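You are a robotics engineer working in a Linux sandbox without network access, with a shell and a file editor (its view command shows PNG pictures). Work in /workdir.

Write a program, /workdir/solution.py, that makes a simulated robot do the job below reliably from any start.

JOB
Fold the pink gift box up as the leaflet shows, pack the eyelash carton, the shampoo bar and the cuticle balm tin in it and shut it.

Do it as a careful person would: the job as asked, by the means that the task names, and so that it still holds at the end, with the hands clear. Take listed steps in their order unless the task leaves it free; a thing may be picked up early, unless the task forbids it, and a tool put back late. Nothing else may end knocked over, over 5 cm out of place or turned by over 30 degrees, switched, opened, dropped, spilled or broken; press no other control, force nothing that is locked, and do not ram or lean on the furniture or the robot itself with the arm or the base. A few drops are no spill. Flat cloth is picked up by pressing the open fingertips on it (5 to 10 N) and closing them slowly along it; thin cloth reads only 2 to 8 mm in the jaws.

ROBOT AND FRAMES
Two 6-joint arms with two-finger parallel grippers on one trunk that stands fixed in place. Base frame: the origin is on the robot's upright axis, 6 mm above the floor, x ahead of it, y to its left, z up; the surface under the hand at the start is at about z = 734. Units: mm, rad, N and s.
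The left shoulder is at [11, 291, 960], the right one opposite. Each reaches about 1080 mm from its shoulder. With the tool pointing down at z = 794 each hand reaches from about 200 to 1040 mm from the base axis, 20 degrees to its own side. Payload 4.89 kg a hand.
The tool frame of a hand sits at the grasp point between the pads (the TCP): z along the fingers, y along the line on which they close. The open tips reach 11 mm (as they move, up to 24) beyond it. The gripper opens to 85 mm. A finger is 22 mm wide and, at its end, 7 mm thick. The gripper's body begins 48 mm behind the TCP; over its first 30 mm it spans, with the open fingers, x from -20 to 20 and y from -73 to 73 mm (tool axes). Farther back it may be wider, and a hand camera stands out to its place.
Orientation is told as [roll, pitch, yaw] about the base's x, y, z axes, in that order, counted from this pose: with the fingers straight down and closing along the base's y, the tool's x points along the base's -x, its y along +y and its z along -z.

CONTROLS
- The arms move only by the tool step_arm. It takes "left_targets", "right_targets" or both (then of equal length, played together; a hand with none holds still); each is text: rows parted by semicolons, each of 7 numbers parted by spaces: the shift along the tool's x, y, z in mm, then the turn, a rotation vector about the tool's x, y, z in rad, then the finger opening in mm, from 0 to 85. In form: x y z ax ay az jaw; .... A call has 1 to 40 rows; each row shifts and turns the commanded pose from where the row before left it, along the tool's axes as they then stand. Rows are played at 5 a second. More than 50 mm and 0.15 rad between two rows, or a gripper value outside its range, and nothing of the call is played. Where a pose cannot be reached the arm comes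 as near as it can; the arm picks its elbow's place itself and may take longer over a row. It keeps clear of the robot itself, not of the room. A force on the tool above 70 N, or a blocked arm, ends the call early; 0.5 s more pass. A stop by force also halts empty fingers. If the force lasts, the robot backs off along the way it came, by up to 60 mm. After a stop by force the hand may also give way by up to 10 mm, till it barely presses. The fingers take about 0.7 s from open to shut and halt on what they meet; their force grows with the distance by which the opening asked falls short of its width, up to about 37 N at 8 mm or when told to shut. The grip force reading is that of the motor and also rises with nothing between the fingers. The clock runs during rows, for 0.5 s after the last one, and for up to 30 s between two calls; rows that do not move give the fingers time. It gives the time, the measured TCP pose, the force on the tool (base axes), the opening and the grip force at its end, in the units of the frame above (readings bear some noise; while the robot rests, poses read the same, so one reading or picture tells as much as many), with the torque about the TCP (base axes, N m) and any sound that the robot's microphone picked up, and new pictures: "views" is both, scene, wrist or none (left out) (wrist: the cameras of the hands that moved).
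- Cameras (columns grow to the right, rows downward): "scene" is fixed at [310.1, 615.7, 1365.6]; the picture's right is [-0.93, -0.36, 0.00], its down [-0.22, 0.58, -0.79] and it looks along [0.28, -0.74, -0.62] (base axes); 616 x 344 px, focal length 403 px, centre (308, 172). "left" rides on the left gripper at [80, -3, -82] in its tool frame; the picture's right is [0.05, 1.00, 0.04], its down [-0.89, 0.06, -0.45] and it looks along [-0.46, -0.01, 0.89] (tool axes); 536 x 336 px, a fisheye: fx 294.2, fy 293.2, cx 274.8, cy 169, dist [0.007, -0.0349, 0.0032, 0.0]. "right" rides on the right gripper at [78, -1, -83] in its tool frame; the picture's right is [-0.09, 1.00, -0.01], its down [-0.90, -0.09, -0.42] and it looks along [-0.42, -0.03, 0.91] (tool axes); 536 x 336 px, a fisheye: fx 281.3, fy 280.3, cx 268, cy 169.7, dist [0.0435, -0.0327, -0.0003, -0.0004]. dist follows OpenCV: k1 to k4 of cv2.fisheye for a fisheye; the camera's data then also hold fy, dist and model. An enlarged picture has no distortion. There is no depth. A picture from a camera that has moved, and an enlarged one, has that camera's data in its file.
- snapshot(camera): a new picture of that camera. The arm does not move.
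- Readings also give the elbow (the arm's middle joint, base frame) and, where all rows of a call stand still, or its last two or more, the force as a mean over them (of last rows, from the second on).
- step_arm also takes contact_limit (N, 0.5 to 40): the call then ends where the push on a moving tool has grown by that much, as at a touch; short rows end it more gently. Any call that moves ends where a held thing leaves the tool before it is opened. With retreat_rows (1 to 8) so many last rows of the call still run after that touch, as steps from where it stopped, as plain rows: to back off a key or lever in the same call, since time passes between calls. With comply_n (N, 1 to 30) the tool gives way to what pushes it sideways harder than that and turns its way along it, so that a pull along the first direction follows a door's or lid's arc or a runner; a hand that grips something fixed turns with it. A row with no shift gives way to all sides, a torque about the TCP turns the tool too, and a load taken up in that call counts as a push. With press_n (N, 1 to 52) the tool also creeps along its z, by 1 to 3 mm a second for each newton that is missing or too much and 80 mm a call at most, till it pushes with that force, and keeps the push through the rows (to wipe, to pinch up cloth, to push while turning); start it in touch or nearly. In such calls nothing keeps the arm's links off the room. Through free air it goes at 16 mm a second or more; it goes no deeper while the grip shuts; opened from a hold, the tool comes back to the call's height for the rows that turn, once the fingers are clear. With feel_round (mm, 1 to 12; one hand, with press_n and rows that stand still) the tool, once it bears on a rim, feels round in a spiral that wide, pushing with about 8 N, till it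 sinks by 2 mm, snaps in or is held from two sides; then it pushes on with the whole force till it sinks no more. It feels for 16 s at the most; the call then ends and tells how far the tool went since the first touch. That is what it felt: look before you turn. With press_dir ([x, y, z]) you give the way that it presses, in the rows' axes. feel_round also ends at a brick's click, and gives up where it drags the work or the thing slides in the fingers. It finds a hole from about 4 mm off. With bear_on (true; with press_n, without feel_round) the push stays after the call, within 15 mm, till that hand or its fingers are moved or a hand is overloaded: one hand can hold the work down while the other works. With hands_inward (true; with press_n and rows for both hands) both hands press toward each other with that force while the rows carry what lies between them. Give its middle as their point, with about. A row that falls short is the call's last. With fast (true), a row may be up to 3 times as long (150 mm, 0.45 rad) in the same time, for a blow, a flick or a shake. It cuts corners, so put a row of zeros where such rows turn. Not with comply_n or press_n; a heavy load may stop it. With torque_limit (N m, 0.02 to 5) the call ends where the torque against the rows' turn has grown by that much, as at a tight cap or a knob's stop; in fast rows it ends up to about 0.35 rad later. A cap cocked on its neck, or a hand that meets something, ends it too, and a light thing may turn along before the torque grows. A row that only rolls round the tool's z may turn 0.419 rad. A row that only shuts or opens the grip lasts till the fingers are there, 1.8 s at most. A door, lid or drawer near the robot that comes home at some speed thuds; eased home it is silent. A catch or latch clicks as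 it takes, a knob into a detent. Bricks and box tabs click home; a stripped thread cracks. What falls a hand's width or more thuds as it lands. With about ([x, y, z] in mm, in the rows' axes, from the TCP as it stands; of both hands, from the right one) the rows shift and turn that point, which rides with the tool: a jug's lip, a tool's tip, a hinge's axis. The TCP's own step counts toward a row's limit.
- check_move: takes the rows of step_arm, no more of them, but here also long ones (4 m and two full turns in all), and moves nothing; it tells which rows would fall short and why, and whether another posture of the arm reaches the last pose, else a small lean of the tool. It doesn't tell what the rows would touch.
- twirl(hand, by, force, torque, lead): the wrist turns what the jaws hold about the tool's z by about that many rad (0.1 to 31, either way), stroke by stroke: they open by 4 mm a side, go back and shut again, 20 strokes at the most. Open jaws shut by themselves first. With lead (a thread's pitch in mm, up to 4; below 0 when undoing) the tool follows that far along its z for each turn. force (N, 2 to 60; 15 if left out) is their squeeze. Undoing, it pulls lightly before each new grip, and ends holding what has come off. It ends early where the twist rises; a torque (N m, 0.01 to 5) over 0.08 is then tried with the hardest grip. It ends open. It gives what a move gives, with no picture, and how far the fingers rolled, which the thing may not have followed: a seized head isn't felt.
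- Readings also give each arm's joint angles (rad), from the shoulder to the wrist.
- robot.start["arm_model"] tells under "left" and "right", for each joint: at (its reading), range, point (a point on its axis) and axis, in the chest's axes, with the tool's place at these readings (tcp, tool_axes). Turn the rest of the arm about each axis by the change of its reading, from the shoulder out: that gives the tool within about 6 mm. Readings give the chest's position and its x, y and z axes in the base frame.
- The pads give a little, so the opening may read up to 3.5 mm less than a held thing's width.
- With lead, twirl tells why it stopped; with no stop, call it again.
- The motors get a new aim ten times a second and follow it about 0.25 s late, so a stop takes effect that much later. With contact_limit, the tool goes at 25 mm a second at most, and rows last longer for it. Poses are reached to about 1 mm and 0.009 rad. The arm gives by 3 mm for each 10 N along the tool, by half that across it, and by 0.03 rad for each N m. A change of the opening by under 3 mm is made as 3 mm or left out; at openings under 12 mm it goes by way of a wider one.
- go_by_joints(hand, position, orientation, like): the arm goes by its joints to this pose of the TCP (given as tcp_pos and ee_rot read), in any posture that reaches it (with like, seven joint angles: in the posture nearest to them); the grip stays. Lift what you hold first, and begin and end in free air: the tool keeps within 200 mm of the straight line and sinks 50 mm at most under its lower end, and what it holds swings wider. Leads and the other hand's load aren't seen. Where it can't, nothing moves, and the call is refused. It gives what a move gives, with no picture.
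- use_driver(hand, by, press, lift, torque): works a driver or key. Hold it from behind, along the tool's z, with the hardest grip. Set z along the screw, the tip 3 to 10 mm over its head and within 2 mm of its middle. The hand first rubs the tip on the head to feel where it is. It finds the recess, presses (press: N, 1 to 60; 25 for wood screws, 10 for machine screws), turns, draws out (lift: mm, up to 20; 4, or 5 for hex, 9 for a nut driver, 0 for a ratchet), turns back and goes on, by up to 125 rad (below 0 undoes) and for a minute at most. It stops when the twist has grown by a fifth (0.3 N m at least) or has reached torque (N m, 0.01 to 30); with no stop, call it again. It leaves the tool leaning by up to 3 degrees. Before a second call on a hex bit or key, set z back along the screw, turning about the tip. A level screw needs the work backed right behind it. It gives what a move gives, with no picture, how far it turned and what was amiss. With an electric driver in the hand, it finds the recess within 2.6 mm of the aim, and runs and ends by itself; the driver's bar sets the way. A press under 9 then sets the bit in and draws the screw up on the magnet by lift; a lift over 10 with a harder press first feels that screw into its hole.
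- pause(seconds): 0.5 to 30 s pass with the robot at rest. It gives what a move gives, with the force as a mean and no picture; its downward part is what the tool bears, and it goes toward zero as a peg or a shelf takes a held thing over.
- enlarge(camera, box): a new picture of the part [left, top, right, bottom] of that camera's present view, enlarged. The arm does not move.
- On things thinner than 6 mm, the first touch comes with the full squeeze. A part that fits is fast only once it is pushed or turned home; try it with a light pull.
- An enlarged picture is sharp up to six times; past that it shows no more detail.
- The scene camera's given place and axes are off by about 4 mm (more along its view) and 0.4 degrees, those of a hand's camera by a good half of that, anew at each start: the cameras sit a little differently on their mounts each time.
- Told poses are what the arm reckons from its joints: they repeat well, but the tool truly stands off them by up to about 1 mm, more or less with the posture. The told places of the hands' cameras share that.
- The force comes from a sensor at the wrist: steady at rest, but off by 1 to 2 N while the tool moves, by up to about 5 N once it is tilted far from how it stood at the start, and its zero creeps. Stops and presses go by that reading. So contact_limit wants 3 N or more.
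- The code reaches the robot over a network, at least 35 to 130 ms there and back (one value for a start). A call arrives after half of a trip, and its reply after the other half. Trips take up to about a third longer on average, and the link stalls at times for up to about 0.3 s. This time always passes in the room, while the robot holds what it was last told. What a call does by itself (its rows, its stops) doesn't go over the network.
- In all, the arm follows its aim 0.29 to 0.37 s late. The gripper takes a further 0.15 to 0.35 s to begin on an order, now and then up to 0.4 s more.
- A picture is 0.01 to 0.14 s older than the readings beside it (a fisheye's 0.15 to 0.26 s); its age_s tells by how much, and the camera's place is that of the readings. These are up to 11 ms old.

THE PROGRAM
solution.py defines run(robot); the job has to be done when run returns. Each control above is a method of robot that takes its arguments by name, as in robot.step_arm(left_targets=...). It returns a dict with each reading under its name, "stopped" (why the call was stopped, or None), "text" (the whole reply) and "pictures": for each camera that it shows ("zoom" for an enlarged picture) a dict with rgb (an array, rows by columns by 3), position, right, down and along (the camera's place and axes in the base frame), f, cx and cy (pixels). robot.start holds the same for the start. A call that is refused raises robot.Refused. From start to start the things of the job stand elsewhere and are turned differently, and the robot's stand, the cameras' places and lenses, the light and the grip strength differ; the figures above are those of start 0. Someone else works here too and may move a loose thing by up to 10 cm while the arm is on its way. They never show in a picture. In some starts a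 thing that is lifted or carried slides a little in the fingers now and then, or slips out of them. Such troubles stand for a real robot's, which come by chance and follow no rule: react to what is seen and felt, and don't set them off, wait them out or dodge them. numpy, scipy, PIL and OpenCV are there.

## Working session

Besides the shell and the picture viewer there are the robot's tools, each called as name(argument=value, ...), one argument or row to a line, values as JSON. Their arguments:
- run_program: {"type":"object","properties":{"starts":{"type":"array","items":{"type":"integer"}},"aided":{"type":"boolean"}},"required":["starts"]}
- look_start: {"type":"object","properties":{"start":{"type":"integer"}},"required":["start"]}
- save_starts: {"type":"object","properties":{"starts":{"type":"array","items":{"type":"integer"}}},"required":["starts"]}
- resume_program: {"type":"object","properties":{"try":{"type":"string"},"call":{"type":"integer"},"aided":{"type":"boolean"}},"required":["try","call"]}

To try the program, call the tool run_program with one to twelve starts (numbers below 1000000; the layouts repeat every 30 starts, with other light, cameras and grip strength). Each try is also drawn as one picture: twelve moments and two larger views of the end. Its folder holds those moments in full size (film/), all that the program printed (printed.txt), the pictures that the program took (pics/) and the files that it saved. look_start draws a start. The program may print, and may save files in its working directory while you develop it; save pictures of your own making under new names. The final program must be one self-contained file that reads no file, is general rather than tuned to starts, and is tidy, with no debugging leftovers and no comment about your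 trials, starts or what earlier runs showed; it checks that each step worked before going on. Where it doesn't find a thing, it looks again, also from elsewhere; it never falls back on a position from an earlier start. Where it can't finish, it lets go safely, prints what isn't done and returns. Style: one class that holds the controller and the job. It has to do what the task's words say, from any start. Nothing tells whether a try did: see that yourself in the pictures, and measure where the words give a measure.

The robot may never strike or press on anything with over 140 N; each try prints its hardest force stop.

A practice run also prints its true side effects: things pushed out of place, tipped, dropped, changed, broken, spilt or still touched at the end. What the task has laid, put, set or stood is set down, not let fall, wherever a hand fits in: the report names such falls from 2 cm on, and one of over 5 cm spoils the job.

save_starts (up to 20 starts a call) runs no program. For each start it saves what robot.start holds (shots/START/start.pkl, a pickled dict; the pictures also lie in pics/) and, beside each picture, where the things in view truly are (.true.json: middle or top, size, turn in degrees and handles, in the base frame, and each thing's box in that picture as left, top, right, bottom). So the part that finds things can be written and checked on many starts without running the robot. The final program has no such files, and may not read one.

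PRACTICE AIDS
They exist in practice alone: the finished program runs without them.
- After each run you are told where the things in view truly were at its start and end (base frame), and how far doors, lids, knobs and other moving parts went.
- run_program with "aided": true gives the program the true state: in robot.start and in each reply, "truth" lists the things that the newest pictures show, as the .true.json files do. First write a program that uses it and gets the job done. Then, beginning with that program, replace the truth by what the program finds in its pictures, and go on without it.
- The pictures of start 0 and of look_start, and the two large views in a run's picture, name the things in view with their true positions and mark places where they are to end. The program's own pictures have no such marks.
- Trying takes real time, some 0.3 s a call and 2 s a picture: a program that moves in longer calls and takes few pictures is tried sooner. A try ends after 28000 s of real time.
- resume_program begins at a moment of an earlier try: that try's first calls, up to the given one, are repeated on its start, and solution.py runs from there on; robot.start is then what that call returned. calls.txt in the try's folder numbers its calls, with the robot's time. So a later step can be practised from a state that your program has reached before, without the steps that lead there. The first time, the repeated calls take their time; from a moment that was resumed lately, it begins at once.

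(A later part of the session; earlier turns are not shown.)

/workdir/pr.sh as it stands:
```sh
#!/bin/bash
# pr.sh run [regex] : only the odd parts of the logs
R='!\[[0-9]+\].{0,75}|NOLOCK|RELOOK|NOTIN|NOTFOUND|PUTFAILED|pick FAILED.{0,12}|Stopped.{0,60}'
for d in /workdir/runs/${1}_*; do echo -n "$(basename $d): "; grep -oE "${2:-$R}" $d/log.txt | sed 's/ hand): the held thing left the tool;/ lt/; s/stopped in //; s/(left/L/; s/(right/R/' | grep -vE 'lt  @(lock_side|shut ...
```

run_program(
  starts=[12062,12132,13031,13066,13080,13117,13143,13188],
  aided=true,
)

```text
start 12062: the program ran to its end; ended at 1021 s after 528 calls; force stops 0; side effects: none; picture: runs/064_start12062/film.png
truly, at the start (base frame, mm): pink gift box middle [699.0, 272.0, 743.0], turned -127.0 degrees; eyelash carton middle [711.0, -15.0, 756.0], turned -76.0 degrees; pink gift box inside top [703.0, 270.0, 744.0], turned -127.0 degrees; shampoo bar middle [802.0, -49.0, 756.0], turned -53.0 degrees; cuticle balm tin middle [903.0, -28.0, 756.0], turned 119.0 degrees; gift goods board middle [806.0, -31.0, 744.0], turned 85.0 degrees; pink gift box left front ear middle [701.0, 413.0, 743.0], turned to -0.0 degrees (shut 90.0, open 0.0); pink gift box right inner wall middle [587.0, 121.0, 743.0], turned to 0.0 degrees (shut 90.0, open 0.0); pink gift box front wall middle [633.0, 322.0, 743.0], turned to 0.0 degrees (shut 90.0, open 0.0); pink gift box left outer wall middle [773.0, 371.0, 743.0], turned to -0.0 degrees (shut 90.0, open 0.0); pink gift box left wall top middle [792.0, 398.0, 743.0], turned to 0.0 degrees (shut 90.0, open 0.0); pink gift box left inner wall middle [812.0, 424.0, 743.0], turned to 0.0 degrees (shut 90.0, open 0.0);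 pink gift box right lid wing middle [771.0, 90.0, 743.0], turned to 0.0 degrees (shut 90.0, open 0.0); pink gift box right wall top middle [607.0, 147.0, 743.0], turned to 0.0 degrees (shut 90.0, open 0.0); pink gift box right back ear middle [698.0, 132.0, 743.0], turned to 0.0 degrees (shut 90.0, open 0.0); pink gift box right outer wall middle [626.0, 174.0, 743.0], turned to -0.0 degrees (shut 90.0, open 0.0)
truly, at the end (base frame, mm): pink gift box middle [703.0, 266.0, 743.0], turned -122.0 degrees; eyelash carton middle [705.0, 268.0, 753.0], turned -122.0 degrees; pink gift box inside top [706.0, 264.0, 744.0], turned -122.0 degrees; shampoo bar middle [689.0, 244.0, 770.0], turned -33.0 degrees; cuticle balm tin middle [724.0, 290.0, 770.0], turned 117.0 degrees; pink gift box left wall top middle [751.0, 342.0, 802.0], turned to 88.9 degrees (shut 90.0, open 0.0); pink gift box right wall top middle [655.0, 189.0, 802.0], turned to 88.6 degrees (shut 90.0, open 0.0); pink gift box right front ear middle [629.0, 206.0, 771.0], turned to 89.5 degrees (shut 90.0, open 0.0); pink gift box left front ear middle [725.0, 358.0, 771.0], turned to 89.5 degrees (shut 90.0, open 0.0); pink gift box right outer wall middle [653.0, 187.0, 773.0], turned to 89.5 degrees (shut 90.0, open 0.0); pink gift box left outer wall middle [753.0, 345.0, 773.0], turned to 89.5 degrees (shut 90.0, open 0.0); pink gift box right inner wall middle [657.0, 193.0, 773.0], turned to 90.7 degrees (shut 90.0, open 0.0); pink gift box left inner wall middle [749.0, 339.0, 773.0], turned to 90.4 degrees (shut 90.0, open 0.0); pink gift box right lid wing middle [660.0, 196.0, 778.0], turned to 90.9 degrees (shut 90.0, open 0.0); pink gift box left lid wing middle [747.0, 334.0, 778.0],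 turned to 91.3 degrees (shut 90.0, open 0.0); pink gift box left back ear middle [776.0, 326.0, 771.0], turned to 89.5 degrees (shut 90.0, open 0.0)
truly, parts that move: pink gift box left front ear turns from 90 (shut) to 0 (open) degrees: -0 at the start, -27.9 to 152.2 on the way, 89.5 at the end; pink gift box right inner wall turns from 90 (shut) to 0 (open) degrees: 0 at the start, 0 to 108.4 on the way, 90.7 at the end; pink gift box front wall turns from 90 (shut) to 0 (open) degrees: 0 at the start, 0 to 147 on the way, 89.3 at the end; pink gift box left outer wall turns from 90 (shut) to 0 (open) degrees: -0 at the start, -0 to 90.4 on the way, 89.5 at the end; pink gift box left wall top turns from 90 (shut) to 0 (open) degrees: 0 at the start, -0.2 to 89.1 on the way, 88.9 at the end; pink gift box left inner wall turns from 90 (shut) to 0 (open) degrees: 0 at the start, 0 to 105.4 on the way, 90.4 at the end; pink gift box right lid wing turns from 90 (shut) to 0 (open) degrees: 0 at the start, 0 to 154.2 on the way, 90.9 at the end; pink gift box right wall top turns from 90 (shut) to 0 (open) degrees: 0 at the start, -0.1 to 98 on the way, 88.6 at the end
The box is folded, packed and shut.

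start 12132: the program ran to its end; ended at 946 s after 494 calls; force stops 0; side effects: none; picture: runs/064_start12132/film.png
truly, at the start (base frame, mm): pink gift box middle [670.0, -140.0, 749.0], turned -150.0 degrees; eyelash carton middle [510.0, -405.0, 762.0], turned 48.0 degrees; pink gift box inside top [672.0, -144.0, 751.0], turned -150.0 degrees; shampoo bar middle [603.0, -445.0, 764.0], turned -171.0 degrees; cuticle balm tin middle [625.0, -511.0, 762.0], turned 41.0 degrees; pink gift box front wall middle [628.0, -69.0, 749.0], turned to 0.0 degrees (shut 90.0, open 0.0); pink gift box right front ear middle [530.0, -127.0, 749.0], turned to -0.0 degrees (shut 90.0, open 0.0); pink gift box left front ear middle [727.0, -12.0, 749.0], turned to -0.0 degrees (shut 90.0, open 0.0); pink gift box right outer wall middle [563.0, -202.0, 749.0], turned to -0.0 degrees (shut 90.0, open 0.0); pink gift box right wall top middle [535.0, -219.0, 749.0], turned to 0.0 degrees (shut 90.0, open 0.0); pink gift box right inner wall middle [507.0, -235.0, 749.0], turned to 0.0 degrees (shut 90.0, open 0.0); pink gift box left outer wall middle [776.0, -79.0, 749.0], turned to -0.0 degrees (shut 90.0, open 0.0); pink gift box back wall middle [712.0, -213.0, 749.0], turned to -0.0 degrees (shut 90.0, open 0.0); pink gift box left wall top middle [804.0, -62.0, 749.0], turned to 0.0 degrees (shut 90.0, open 0.0); pink gift box right back ear middle [613.0, -269.0, 749.0], turned to 0.0 degrees (shut 90.0, open 0.0); gift goods board middle [582.0, -458.0, 751.0], turned 39.0 degrees
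truly, at the end (base frame, mm): pink gift box middle [673.0, -148.0, 749.0], turned -144.0 degrees; eyelash carton middle [674.0, -149.0, 759.0], turned 36.0 degrees; pink gift box inside top [675.0, -152.0, 751.0], turned -144.0 degrees; shampoo bar middle [655.0, -163.0, 777.0], turned 126.0 degrees; cuticle balm tin middle [705.0, -133.0, 775.0], turned 52.0 degrees; pink gift box right wall top middle [600.0, -202.0, 808.0], turned to 92.7 degrees (shut 90.0, open 0.0); pink gift box left wall top middle [745.0, -95.0, 808.0], turned to 91.6 degrees (shut 90.0, open 0.0); pink gift box right front ear middle [582.0, -177.0, 778.0], turned to 89.5 degrees (shut 90.0, open 0.0); pink gift box right outer wall middle [597.0, -203.0, 779.0], turned to 89.5 degrees (shut 90.0, open 0.0); pink gift box left front ear middle [727.0, -70.0, 778.0], turned to 89.5 degrees (shut 90.0, open 0.0); pink gift box left outer wall middle [748.0, -93.0, 779.0], turned to 89.5 degrees (shut 90.0, open 0.0); pink gift box right inner wall middle [603.0, -199.0, 779.0], turned to 86.6 degrees (shut 90.0, open 0.0); pink gift box right lid wing middle [607.0, -197.0, 784.0], turned to 91.9 degrees (shut 90.0, open 0.0); pink gift box left inner wall middle [742.0, -97.0, 779.0], turned to 87.7 degrees (shut 90.0, open 0.0); pink gift box right back ear middle [617.0, -225.0, 777.0], turned to 89.5 degrees (shut 90.0, open 0.0); pink gift box left back ear middle [763.0, -119.0, 777.0], turned to 89.5 degrees (shut 90.0, open 0.0)
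truly, parts that move: pink gift box front wall turns from 90 (shut) to 0 (open) degrees: 0 at the start, 0 to 148.5 on the way, 89.2 at the end; pink gift box right front ear turns from 90 (shut) to 0 (open) degrees: -0 at the start, -34.2 to 153.3 on the way, 89.5 at the end; pink gift box left front ear turns from 90 (shut) to 0 (open) degrees: -0 at the start, -34.2 to 152.3 on the way, 89.5 at the end; pink gift box right outer wall turns from 90 (shut) to 0 (open) degrees: -0 at the start, -0 to 90.5 on the way, 89.5 at the end; pink gift box right wall top turns from 90 (shut) to 0 (open) degrees: 0 at the start, -0.3 to 98.7 on the way, 92.7 at the end; pink gift box right inner wall turns from 90 (shut) to 0 (open) degrees: 0 at the start, 0 to 108.1 on the way, 86.6 at the end; pink gift box left outer wall turns from 90 (shut) to 0 (open) degrees: -0 at the start, -0 to 90.5 on the way, 89.5 at the end; pink gift box back wall turns from 90 (shut) to 0 (open) degrees: -0 at the start, -0 to 146.9 on the way, 91.1 at the end
The box is folded, packed and shut.

start 13031: the program ran to its end; ended at 943 s after 493 calls; force stops 0; side effects: none; picture: runs/064_start13031/film.png
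truly, at the start (base frame, mm): pink gift box middle [550.0, 345.0, 750.0], turned -96.0 degrees; eyelash carton middle [667.0, -172.0, 762.0], turned 57.0 degrees; pink gift box inside top [554.0, 344.0, 751.0], turned -96.0 degrees; shampoo bar middle [602.0, -151.0, 763.0], turned 52.0 degrees; cuticle balm tin middle [566.0, -84.0, 763.0], turned -72.0 degrees; pink gift box back wall middle [633.0, 335.0, 750.0], turned to -0.0 degrees (shut 90.0, open 0.0); pink gift box right back ear middle [619.0, 223.0, 750.0], turned to 0.0 degrees (shut 90.0, open 0.0); gift goods board middle [611.0, -133.0, 751.0], turned -132.0 degrees; pink gift box lid middle [714.0, 326.0, 750.0], turned to -0.0 degrees (shut 90.0, open 0.0); pink gift box right outer wall middle [536.0, 222.0, 750.0], turned to -0.0 degrees (shut 90.0, open 0.0); pink gift box left back ear middle [644.0, 449.0, 750.0], turned to 0.0 degrees (shut 90.0, open 0.0); pink gift box front wall middle [467.0, 354.0, 750.0], turned to 0.0 degrees (shut 90.0, open 0.0); pink gift box right lid wing middle [703.0, 223.0, 750.0], turned to 0.0 degrees (shut 90.0, open 0.0); pink gift box right wall top middle [533.0, 190.0, 750.0], turned to 0.0 degrees (shut 90.0, open 0.0); pink gift box left outer wall middle [563.0, 467.0, 750.0], turned to -0.0 degrees (shut 90.0, open 0.0); pink gift box left lid wing middle [726.0, 429.0, 750.0], turned to 0.0 degrees (shut 90.0, open 0.0)
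truly, at the end (base frame, mm): pink gift box middle [562.0, 345.0, 750.0], turned -100.0 degrees; eyelash carton middle [563.0, 348.0, 759.0], turned 81.0 degrees; pink gift box inside top [566.0, 345.0, 751.0], turned -100.0 degrees; shampoo bar middle [559.0, 321.0, 775.0], turned -10.0 degrees; cuticle balm tin middle [576.0, 378.0, 775.0], turned -60.0 degrees; pink gift box right wall top middle [547.0, 256.0, 808.0], turned to 94.0 degrees (shut 90.0, open 0.0); pink gift box left wall top middle [577.0, 434.0, 808.0], turned to 93.6 degrees (shut 90.0, open 0.0); pink gift box right front ear middle [517.0, 261.0, 778.0], turned to 89.5 degrees (shut 90.0, open 0.0); pink gift box right outer wall middle [546.0, 253.0, 779.0], turned to 89.5 degrees (shut 90.0, open 0.0); pink gift box left front ear middle [547.0, 439.0, 778.0], turned to 89.5 degrees (shut 90.0, open 0.0); pink gift box left outer wall middle [578.0, 437.0, 779.0], turned to 89.5 degrees (shut 90.0, open 0.0); pink gift box right inner wall middle [548.0, 260.0, 779.0], turned to 85.3 degrees (shut 90.0, open 0.0); pink gift box right lid wing middle [549.0, 265.0, 785.0], turned to 92.2 degrees (shut 90.0, open 0.0); pink gift box left inner wall middle [576.0, 430.0, 779.0], turned to 85.7 degrees (shut 90.0, open 0.0); pink gift box left lid wing middle [576.0, 425.0, 785.0], turned to 92.8 degrees (shut 90.0, open 0.0); pink gift box right back ear middle [576.0, 251.0, 777.0], turned to 89.5 degrees (shut 90.0, open 0.0)
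truly, parts that move: pink gift box back wall turns from 90 (shut) to 0 (open) degrees: -0 at the start, -0 to 146.6 on the way, 91.1 at the end; pink gift box right back ear turns from 90 (shut) to 0 (open) degrees: 0 at the start, -27.9 to 150.3 on the way, 89.5 at the end; pink gift box lid turns from 90 (shut) to 0 (open) degrees: -0 at the start, -48.2 to 91.3 on the way, 91.3 at the end; pink gift box right outer wall turns from 90 (shut) to 0 (open) degrees: -0 at the start, -0 to 90.5 on the way, 89.5 at the end; pink gift box left back ear turns from 90 (shut) to 0 (open) degrees: 0 at the start, -27.9 to 148.1 on the way, 89.5 at the end; pink gift box front wall turns from 90 (shut) to 0 (open) degrees: 0 at the start, 0 to 149.3 on the way, 89.3 at the end; pink gift box right lid wing turns from 90 (shut) to 0 (open) degrees: 0 at the start, -0.2 to 156.8 on the way, 92.2 at the end; pink gift box right wall top turns from 90 (shut) to 0 (open) degrees: 0 at the start, 0 to 97.7 on the way, 94 at the end
The box is folded, packed and shut.

start 13066: the program ran to its end; ended at 908 s after 488 calls; force stops 0; side effects: none; picture: runs/064_start13066/film.png
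truly, at the start (base frame, mm): pink gift box middle [627.0, 118.0, 740.0], turned -88.0 degrees; eyelash carton middle [752.0, -147.0, 753.0], turned -173.0 degrees; pink gift box inside top [631.0, 119.0, 742.0], turned -88.0 degrees; shampoo bar middle [760.0, -217.0, 754.0], turned -5.0 degrees; cuticle balm tin middle [792.0, -305.0, 754.0], turned -166.0 degrees; pink gift box front wall middle [544.0, 116.0, 740.0], turned to 0.0 degrees (shut 90.0, open 0.0); pink gift box left front ear middle [542.0, 229.0, 740.0], turned to -0.0 degrees (shut 90.0, open 0.0); pink gift box left outer wall middle [623.0, 241.0, 740.0], turned to -0.0 degrees (shut 90.0, open 0.0); pink gift box left wall top middle [622.0, 274.0, 740.0], turned to 0.0 degrees (shut 90.0, open 0.0); pink gift box right front ear middle [549.0, 2.0, 740.0], turned to -0.0 degrees (shut 90.0, open 0.0); pink gift box left inner wall middle [621.0, 307.0, 740.0], turned to 0.0 degrees (shut 90.0, open 0.0); pink gift box back wall middle [711.0, 121.0, 740.0], turned to -0.0 degrees (shut 90.0, open 0.0); pink gift box left back ear middle [706.0, 235.0, 740.0], turned to 0.0 degrees (shut 90.0, open 0.0); pink gift box right outer wall middle [632.0, -4.0, 740.0], turned to -0.0 degrees (shut 90.0, open 0.0); pink gift box right wall top middle [633.0, -37.0, 740.0], turned to 0.0 degrees (shut 90.0, open 0.0); pink gift box right back ear middle [713.0, 8.0, 740.0], turned to 0.0 degrees (shut 90.0, open 0.0)
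truly, at the end (base frame, mm): pink gift box middle [641.0, 120.0, 740.0], turned -93.0 degrees; eyelash carton middle [640.0, 116.0, 750.0], turned -93.0 degrees; pink gift box inside top [645.0, 119.0, 742.0], turned -93.0 degrees; shampoo bar middle [641.0, 96.0, 768.0], turned -4.0 degrees; cuticle balm tin middle [645.0, 147.0, 767.0], turned -120.0 degrees; pink gift box left wall top middle [645.0, 210.0, 799.0], turned to 93.5 degrees (shut 90.0, open 0.0); pink gift box right wall top middle [637.0, 30.0, 799.0], turned to 92.3 degrees (shut 90.0, open 0.0); pink gift box left front ear middle [615.0, 211.0, 769.0], turned to 89.5 degrees (shut 90.0, open 0.0); pink gift box right front ear middle [606.0, 31.0, 769.0], turned to 89.5 degrees (shut 90.0, open 0.0); pink gift box left outer wall middle [645.0, 213.0, 770.0], turned to 89.5 degrees (shut 90.0, open 0.0); pink gift box right outer wall middle [637.0, 26.0, 770.0], turned to 89.5 degrees (shut 90.0, open 0.0); pink gift box left inner wall middle [645.0, 206.0, 770.0], turned to 85.8 degrees (shut 90.0, open 0.0); pink gift box left lid wing middle [646.0, 201.0, 775.0], turned to 91.7 degrees (shut 90.0, open 0.0); pink gift box right lid wing middle [638.0, 38.0, 775.0], turned to 90.7 degrees (shut 90.0, open 0.0); pink gift box right inner wall middle [637.0, 33.0, 770.0], turned to 87.0 degrees (shut 90.0, open 0.0); pink gift box left back ear middle [675.0, 208.0, 768.0], turned to 89.5 degrees (shut 90.0, open 0.0)
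truly, parts that move: pink gift box front wall turns from 90 (shut) to 0 (open) degrees: 0 at the start, 0 to 147.4 on the way, 89.4 at the end; pink gift box left front ear turns from 90 (shut) to 0 (open) degrees: -0 at the start, -29.6 to 153 on the way, 89.5 at the end; pink gift box left outer wall turns from 90 (shut) to 0 (open) degrees: -0 at the start, -0 to 90.5 on the way, 89.5 at the end; pink gift box left wall top turns from 90 (shut) to 0 (open) degrees: 0 at the start, -0.2 to 98.4 on the way, 93.5 at the end; pink gift box right front ear turns from 90 (shut) to 0 (open) degrees: -0 at the start, -29.6 to 152.7 on the way, 89.5 at the end; pink gift box left inner wall turns from 90 (shut) to 0 (open) degrees: 0 at the start, 0 to 109.1 on the way, 85.8 at the end; pink gift box back wall turns from 90 (shut) to 0 (open) degrees: -0 at the start, -0 to 146.3 on the way, 91 at the end; pink gift box left back ear turns from 90 (shut) to 0 (open) degrees: 0 at the start, -27.7 to 147.6 on the way, 89.5 at the end
The box is folded, packed and shut.

start 13080: the program ran to its end; ended at 967 s after 504 calls; force stops 0; side effects: none; picture: runs/064_start13080/film.png
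truly, at the start (base frame, mm): pink gift box middle [588.0, 2.0, 735.0], turned -68.0 degrees; eyelash carton middle [504.0, -409.0, 748.0], turned -2.0 degrees; pink gift box inside top [592.0, 4.0, 737.0], turned -68.0 degrees; shampoo bar middle [483.0, -339.0, 750.0], turned 172.0 degrees; cuticle balm tin middle [505.0, -268.0, 749.0], turned -82.0 degrees; gift goods board middle [506.0, -336.0, 737.0], turned 166.0 degrees; pink gift box left outer wall middle [542.0, 116.0, 735.0], turned to -0.0 degrees (shut 90.0, open 0.0); pink gift box front wall middle [511.0, -29.0, 735.0], turned to 0.0 degrees (shut 90.0, open 0.0); pink gift box left front ear middle [469.0, 76.0, 735.0], turned to -0.0 degrees (shut 90.0, open 0.0); pink gift box left wall top middle [530.0, 147.0, 735.0], turned to 0.0 degrees (shut 90.0, open 0.0); pink gift box back wall middle [666.0, 34.0, 735.0], turned to -0.0 degrees (shut 90.0, open 0.0); pink gift box left back ear middle [622.0, 138.0, 735.0], turned to 0.0 degrees (shut 90.0, open 0.0); pink gift box left inner wall middle [517.0, 176.0, 735.0], turned to 0.0 degrees (shut 90.0, open 0.0); pink gift box right outer wall middle [635.0, -112.0, 735.0], turned to -0.0 degrees (shut 90.0, open 0.0); pink gift box right front ear middle [555.0, -134.0, 735.0], turned to -0.0 degrees (shut 90.0, open 0.0); pink gift box lid middle [742.0, 64.0, 735.0], turned to -0.0 degrees (shut 90.0, open 0.0)
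truly, at the end (base frame, mm): pink gift box middle [599.0, 8.0, 735.0], turned -71.0 degrees; eyelash carton middle [601.0, 6.0, 745.0], turned 109.0 degrees; pink gift box inside top [603.0, 10.0, 737.0], turned -71.0 degrees; shampoo bar middle [608.0, -15.0, 763.0], turned -161.0 degrees; cuticle balm tin middle [593.0, 38.0, 762.0], turned -27.0 degrees; pink gift box left wall top middle [570.0, 94.0, 794.0], turned to 92.7 degrees (shut 90.0, open 0.0); pink gift box right wall top middle [629.0, -77.0, 794.0], turned to 91.3 degrees (shut 90.0, open 0.0); pink gift box left front ear middle [541.0, 84.0, 764.0], turned to 89.5 degrees (shut 90.0, open 0.0); pink gift box left outer wall middle [568.0, 97.0, 765.0], turned to 89.5 degrees (shut 90.0, open 0.0); pink gift box right front ear middle [600.0, -87.0, 764.0], turned to 89.5 degrees (shut 90.0, open 0.0); pink gift box right outer wall middle [630.0, -80.0, 765.0], turned to 89.5 degrees (shut 90.0, open 0.0); pink gift box left lid wing middle [573.0, 86.0, 771.0], turned to 90.2 degrees (shut 90.0, open 0.0); pink gift box left inner wall middle [571.0, 90.0, 765.0], turned to 86.7 degrees (shut 90.0, open 0.0); pink gift box right inner wall middle [627.0, -73.0, 765.0], turned to 88.0 degrees (shut 90.0, open 0.0); pink gift box right lid wing middle [627.0, -68.0, 771.0], turned to 91.6 degrees (shut 90.0, open 0.0); pink gift box left back ear middle [598.0, 103.0, 763.0], turned to 89.5 degrees (shut 90.0, open 0.0)
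truly, parts that move: pink gift box left outer wall turns from 90 (shut) to 0 (open) degrees: -0 at the start, -0 to 90.5 on the way, 89.5 at the end; pink gift box front wall turns from 90 (shut) to 0 (open) degrees: 0 at the start, 0 to 149.3 on the way, 89.3 at the end; pink gift box left front ear turns from 90 (shut) to 0 (open) degrees: -0 at the start, -38 to 152.5 on the way, 89.5 at the end; pink gift box left wall top turns from 90 (shut) to 0 (open) degrees: 0 at the start, -0.4 to 98.8 on the way, 92.7 at the end; pink gift box back wall turns from 90 (shut) to 0 (open) degrees: -0 at the start, -0 to 145.7 on the way, 91.1 at the end; pink gift box left back ear turns from 90 (shut) to 0 (open) degrees: 0 at the start, -25.8 to 149.9 on the way, 89.5 at the end; pink gift box left inner wall turns from 90 (shut) to 0 (open) degrees: 0 at the start, 0 to 109.5 on the way, 86.7 at the end; pink gift box right outer wall turns from 90 (shut) to 0 (open) degrees: -0 at the start, -0 to 90.5 on the way, 89.5 at the end
The box is folded, packed and shut.

start 13117: the program ran to its end; ended at 1011 s after 524 calls; force stops 0; side effects: none; picture: runs/064_start13117/film.png
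truly, at the start (base frame, mm): pink gift box middle [696.0, -41.0, 745.0], turned -68.0 degrees; eyelash carton middle [650.0, -319.0, 757.0], turned 119.0 degrees; pink gift box inside top [700.0, -40.0, 746.0], turned -68.0 degrees; shampoo bar middle [625.0, -402.0, 759.0], turned 121.0 degrees; cuticle balm tin middle [592.0, -471.0, 757.0], turned 121.0 degrees; gift goods board middle [633.0, -403.0, 746.0], turned -18.0 degrees; pink gift box left front ear middle [577.0, 34.0, 745.0], turned to -0.0 degrees (shut 90.0, open 0.0); pink gift box left wall top middle [637.0, 103.0, 745.0], turned to 0.0 degrees (shut 90.0, open 0.0); pink gift box left outer wall middle [650.0, 73.0, 745.0], turned to -0.0 degrees (shut 90.0, open 0.0); pink gift box left inner wall middle [625.0, 133.0, 745.0], turned to 0.0 degrees (shut 90.0, open 0.0); pink gift box front wall middle [619.0, -72.0, 745.0], turned to 0.0 degrees (shut 90.0, open 0.0); pink gift box left back ear middle [729.0, 95.0, 745.0], turned to 0.0 degrees (shut 90.0, open 0.0); pink gift box back wall middle [773.0, -10.0, 745.0], turned to -0.0 degrees (shut 90.0, open 0.0); pink gift box right front ear middle [662.0, -177.0, 745.0], turned to -0.0 degrees (shut 90.0, open 0.0); pink gift box left lid wing middle [811.0, 117.0, 745.0], turned to 0.0 degrees (shut 90.0, open 0.0); pink gift box right inner wall middle [766.0, -215.0, 745.0], turned to 0.0 degrees (shut 90.0, open 0.0)
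truly, at the end (base frame, mm): pink gift box middle [709.0, -37.0, 745.0], turned -71.0 degrees; eyelash carton middle [708.0, -40.0, 754.0], turned -71.0 degrees; pink gift box inside top [713.0, -36.0, 746.0], turned -71.0 degrees; shampoo bar middle [717.0, -61.0, 772.0], turned -161.0 degrees; cuticle balm tin middle [704.0, -6.0, 770.0], turned -160.0 degrees; pink gift box left wall top middle [679.0, 48.0, 804.0], turned to 92.6 degrees (shut 90.0, open 0.0); pink gift box right wall top middle [739.0, -123.0, 804.0], turned to 92.3 degrees (shut 90.0, open 0.0); pink gift box left front ear middle [650.0, 37.0, 773.0], turned to 89.5 degrees (shut 90.0, open 0.0); pink gift box right front ear middle [710.0, -133.0, 773.0], turned to 89.5 degrees (shut 90.0, open 0.0); pink gift box left outer wall middle [678.0, 51.0, 775.0], turned to 89.5 degrees (shut 90.0, open 0.0); pink gift box right outer wall middle [740.0, -126.0, 775.0], turned to 89.5 degrees (shut 90.0, open 0.0); pink gift box left lid wing middle [683.0, 40.0, 780.0], turned to 90.6 degrees (shut 90.0, open 0.0); pink gift box left inner wall middle [680.0, 44.0, 775.0], turned to 86.7 degrees (shut 90.0, open 0.0); pink gift box right inner wall middle [738.0, -119.0, 775.0], turned to 87.0 degrees (shut 90.0, open 0.0); pink gift box right lid wing middle [737.0, -113.0, 780.0], turned to 93.8 degrees (shut 90.0, open 0.0); pink gift box left back ear middle [707.0, 57.0, 773.0], turned to 89.5 degrees (shut 90.0, open 0.0)
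truly, parts that move: pink gift box left front ear turns from 90 (shut) to 0 (open) degrees: -0 at the start, -32.8 to 152.6 on the way, 89.5 at the end; pink gift box left wall top turns from 90 (shut) to 0 (open) degrees: 0 at the start, -0.2 to 98.8 on the way, 92.6 at the end; pink gift box left outer wall turns from 90 (shut) to 0 (open) degrees: -0 at the start, -0 to 90.4 on the way, 89.5 at the end; pink gift box left inner wall turns from 90 (shut) to 0 (open) degrees: 0 at the start, 0 to 109.2 on the way, 86.7 at the end; pink gift box front wall turns from 90 (shut) to 0 (open) degrees: 0 at the start, 0 to 148.1 on the way, 89.3 at the end; pink gift box left back ear turns from 90 (shut) to 0 (open) degrees: 0 at the start, -27.3 to 149.1 on the way, 89.5 at the end; pink gift box back wall turns from 90 (shut) to 0 (open) degrees: -0 at the start, -0 to 146.2 on the way, 91 at the end; pink gift box right front ear turns from 90 (shut) to 0 (open) degrees: -0 at the start, -32.8 to 153.2 on the way, 89.5 at the end
The box is folded, packed and shut.

start 13143: the program ran to its end; ended at 999 s after 515 calls; force stops 0; side effects: none; picture: runs/064_start13143/film.png
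truly, at the start (base frame, mm): pink gift box middle [561.0, 103.0, 749.0], turned -119.0 degrees; eyelash carton middle [641.0, -331.0, 760.0], turned 148.0 degrees; pink gift box inside top [564.0, 101.0, 750.0], turned -119.0 degrees; shampoo bar middle [673.0, -266.0, 762.0], turned 174.0 degrees; cuticle balm tin middle [696.0, -156.0, 761.0], turned 27.0 degrees; pink gift box front wall middle [488.0, 144.0, 749.0], turned to 0.0 degrees (shut 90.0, open 0.0); pink gift box back wall middle [634.0, 63.0, 749.0], turned to -0.0 degrees (shut 90.0, open 0.0); pink gift box left outer wall middle [620.0, 211.0, 749.0], turned to -0.0 degrees (shut 90.0, open 0.0); pink gift box left front ear middle [544.0, 243.0, 749.0], turned to -0.0 degrees (shut 90.0, open 0.0); pink gift box right outer wall middle [501.0, -4.0, 749.0], turned to -0.0 degrees (shut 90.0, open 0.0); pink gift box right front ear middle [434.0, 44.0, 749.0], turned to -0.0 degrees (shut 90.0, open 0.0); pink gift box left back ear middle [688.0, 163.0, 749.0], turned to 0.0 degrees (shut 90.0, open 0.0); pink gift box left wall top middle [636.0, 240.0, 749.0], turned to 0.0 degrees (shut 90.0, open 0.0); pink gift box right back ear middle [578.0, -36.0, 749.0], turned to 0.0 degrees (shut 90.0, open 0.0); pink gift box right wall top middle [486.0, -33.0, 749.0], turned to 0.0 degrees (shut 90.0, open 0.0); gift goods board middle [671.0, -250.0, 750.0], turned 168.0 degrees
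truly, at the end (base frame, mm): pink gift box middle [576.0, 96.0, 749.0], turned -116.0 degrees; eyelash carton middle [577.0, 95.0, 758.0], turned -116.0 degrees; pink gift box inside top [580.0, 94.0, 750.0], turned -116.0 degrees; shampoo bar middle [565.0, 74.0, 775.0], turned 154.0 degrees; cuticle balm tin middle [597.0, 123.0, 773.0], turned 34.0 degrees; pink gift box left wall top middle [615.0, 177.0, 807.0], turned to 93.2 degrees (shut 90.0, open 0.0); pink gift box right wall top middle [537.0, 15.0, 807.0], turned to 94.0 degrees (shut 90.0, open 0.0); pink gift box left front ear middle [588.0, 190.0, 777.0], turned to 89.5 degrees (shut 90.0, open 0.0); pink gift box right front ear middle [510.0, 28.0, 777.0], turned to 89.5 degrees (shut 90.0, open 0.0); pink gift box left outer wall middle [617.0, 180.0, 778.0], turned to 89.5 degrees (shut 90.0, open 0.0); pink gift box right outer wall middle [536.0, 12.0, 778.0], turned to 89.5 degrees (shut 90.0, open 0.0); pink gift box left inner wall middle [614.0, 174.0, 778.0], turned to 86.1 degrees (shut 90.0, open 0.0); pink gift box left lid wing middle [612.0, 169.0, 784.0], turned to 92.0 degrees (shut 90.0, open 0.0); pink gift box right lid wing middle [542.0, 22.0, 784.0], turned to 91.1 degrees (shut 90.0, open 0.0); pink gift box right inner wall middle [539.0, 18.0, 778.0], turned to 85.3 degrees (shut 90.0, open 0.0); pink gift box left back ear middle [642.0, 164.0, 776.0], turned to 89.5 degrees (shut 90.0, open 0.0)
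truly, parts that move: pink gift box front wall turns from 90 (shut) to 0 (open) degrees: 0 at the start, 0 to 149.4 on the way, 89.4 at the end; pink gift box back wall turns from 90 (shut) to 0 (open) degrees: -0 at the start, -0 to 145.5 on the way, 91 at the end; pink gift box left outer wall turns from 90 (shut) to 0 (open) degrees: -0 at the start, -0 to 90.6 on the way, 89.5 at the end; pink gift box left front ear turns from 90 (shut) to 0 (open) degrees: -0 at the start, -38.3 to 150.7 on the way, 89.5 at the end; pink gift box right outer wall turns from 90 (shut) to 0 (open) degrees: -0 at the start, -0 to 90.5 on the way, 89.5 at the end; pink gift box right front ear turns from 90 (shut) to 0 (open) degrees: -0 at the start, -38.3 to 151.3 on the way, 89.5 at the end; pink gift box left back ear turns from 90 (shut) to 0 (open) degrees: 0 at the start, -25.3 to 148.6 on the way, 89.5 at the end; pink gift box left wall top turns from 90 (shut) to 0 (open) degrees: 0 at the start, -0.2 to 94.5 on the way, 93.2 at the end
The box is folded, packed and shut.

start 13188: the program ran to its end; ended at 966 s after 508 calls; force stops 0; side effects: none; picture: runs/064_start13188/film.png
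truly, at the start (base frame, mm): pink gift box middle [744.0, 232.0, 740.0], turned -106.0 degrees; eyelash carton middle [775.0, -252.0, 753.0], turned 62.0 degrees; pink gift box inside top [748.0, 231.0, 742.0], turned -106.0 degrees; shampoo bar middle [687.0, -209.0, 754.0], turned -69.0 degrees; cuticle balm tin middle [578.0, -186.0, 754.0], turned 79.0 degrees; gift goods board middle [679.0, -226.0, 742.0], turned -109.0 degrees; pink gift box left front ear middle [697.0, 364.0, 740.0], turned to -0.0 degrees (shut 90.0, open 0.0); pink gift box front wall middle [664.0, 255.0, 740.0], turned to 0.0 degrees (shut 90.0, open 0.0); pink gift box left outer wall middle [778.0, 350.0, 740.0], turned to -0.0 degrees (shut 90.0, open 0.0); pink gift box left wall top middle [787.0, 382.0, 740.0], turned to 0.0 degrees (shut 90.0, open 0.0); pink gift box left inner wall middle [796.0, 413.0, 740.0], turned to 0.0 degrees (shut 90.0, open 0.0); pink gift box left back ear middle [855.0, 319.0, 740.0], turned to 0.0 degrees (shut 90.0, open 0.0); pink gift box right front ear middle [634.0, 145.0, 740.0], turned to -0.0 degrees (shut 90.0, open 0.0); pink gift box back wall middle [825.0, 209.0, 740.0], turned to -0.0 degrees (shut 90.0, open 0.0); pink gift box right outer wall middle [711.0, 113.0, 740.0], turned to -0.0 degrees (shut 90.0, open 0.0); pink gift box right wall top middle [702.0, 82.0, 740.0], turned to 0.0 degrees (shut 90.0, open 0.0)
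truly, at the end (base frame, mm): pink gift box middle [757.0, 232.0, 740.0], turned -110.0 degrees; eyelash carton middle [762.0, 236.0, 750.0], turned 70.0 degrees; pink gift box inside top [761.0, 231.0, 742.0], turned -110.0 degrees; shampoo bar middle [749.0, 209.0, 767.0], turned -20.0 degrees; cuticle balm tin middle [774.0, 261.0, 767.0], turned 89.0 degrees; pink gift box right wall top middle [727.0, 147.0, 799.0], turned to 91.9 degrees (shut 90.0, open 0.0); pink gift box left wall top middle [788.0, 317.0, 799.0], turned to 93.5 degrees (shut 90.0, open 0.0); pink gift box right front ear middle [698.0, 158.0, 769.0], turned to 89.5 degrees (shut 90.0, open 0.0); pink gift box left front ear middle [759.0, 327.0, 769.0], turned to 89.5 degrees (shut 90.0, open 0.0); pink gift box right outer wall middle [725.0, 144.0, 770.0], turned to 89.5 degrees (shut 90.0, open 0.0); pink gift box left outer wall middle [789.0, 320.0, 770.0], turned to 89.5 degrees (shut 90.0, open 0.0); pink gift box right inner wall middle [728.0, 151.0, 770.0], turned to 87.4 degrees (shut 90.0, open 0.0); pink gift box right lid wing middle [730.0, 155.0, 776.0], turned to 91.0 degrees (shut 90.0, open 0.0); pink gift box left inner wall middle [787.0, 313.0, 770.0], turned to 85.8 degrees (shut 90.0, open 0.0); pink gift box left lid wing middle [786.0, 307.0, 776.0], turned to 94.5 degrees (shut 90.0, open 0.0); pink gift box right back ear middle [755.0, 137.0, 768.0], turned to 89.5 degrees (shut 90.0, open 0.0)
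truly, parts that move: pink gift box left front ear turns from 90 (shut) to 0 (open) degrees: -0 at the start, -32.7 to 151.9 on the way, 89.5 at the end; pink gift box front wall turns from 90 (shut) to 0 (open) degrees: 0 at the start, 0 to 148.1 on the way, 89.3 at the end; pink gift box left outer wall turns from 90 (shut) to 0 (open) degrees: -0 at the start, -0 to 90.4 on the way, 89.5 at the end; pink gift box left wall top turns from 90 (shut) to 0 (open) degrees: 0 at the start, -0.3 to 98.6 on the way, 93.5 at the end; pink gift box left inner wall turns from 90 (shut) to 0 (open) degrees: 0 at the start, 0 to 110.1 on the way, 85.8 at the end; pink gift box left back ear turns from 90 (shut) to 0 (open) degrees: 0 at the start, -27.9 to 148.1 on the way, 89.5 at the end; pink gift box right front ear turns from 90 (shut) to 0 (open) degrees: -0 at the start, -32.7 to 150 on the way, 89.5 at the end; pink gift box back wall turns from 90 (shut) to 0 (open) degrees: -0 at the start, -0 to 146.5 on the way, 91 at the end
The box is folded, packed and shut.
```

```bash
cd /workdir && cat final.sh && ./final.sh && python3 -m py_compile solution.py && (python3 -m pyflakes solution.py || true) && wc solution.py && ls src && ./pr.sh 064 | head -60
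```

```text
#!/bin/bash
cd /workdir; cat src/[a-y]_*.py > solution.py; printf "\n\ndef run(robot):\n    GiftBoxJob(robot).run()\n" >> solution.py
 1181  7127 57393 solution.py
a_base.py
b_see.py
c_fold.py
d_lid.py
e_pack.py
f_job.py
z_dev.py
064_start12062: 
064_start12132: 
064_start13031: 
064_start13066: 
064_start13080: 
064_start13117: 
064_start13143: 
064_start13188: 
python3.13: No module named pyflakes
```

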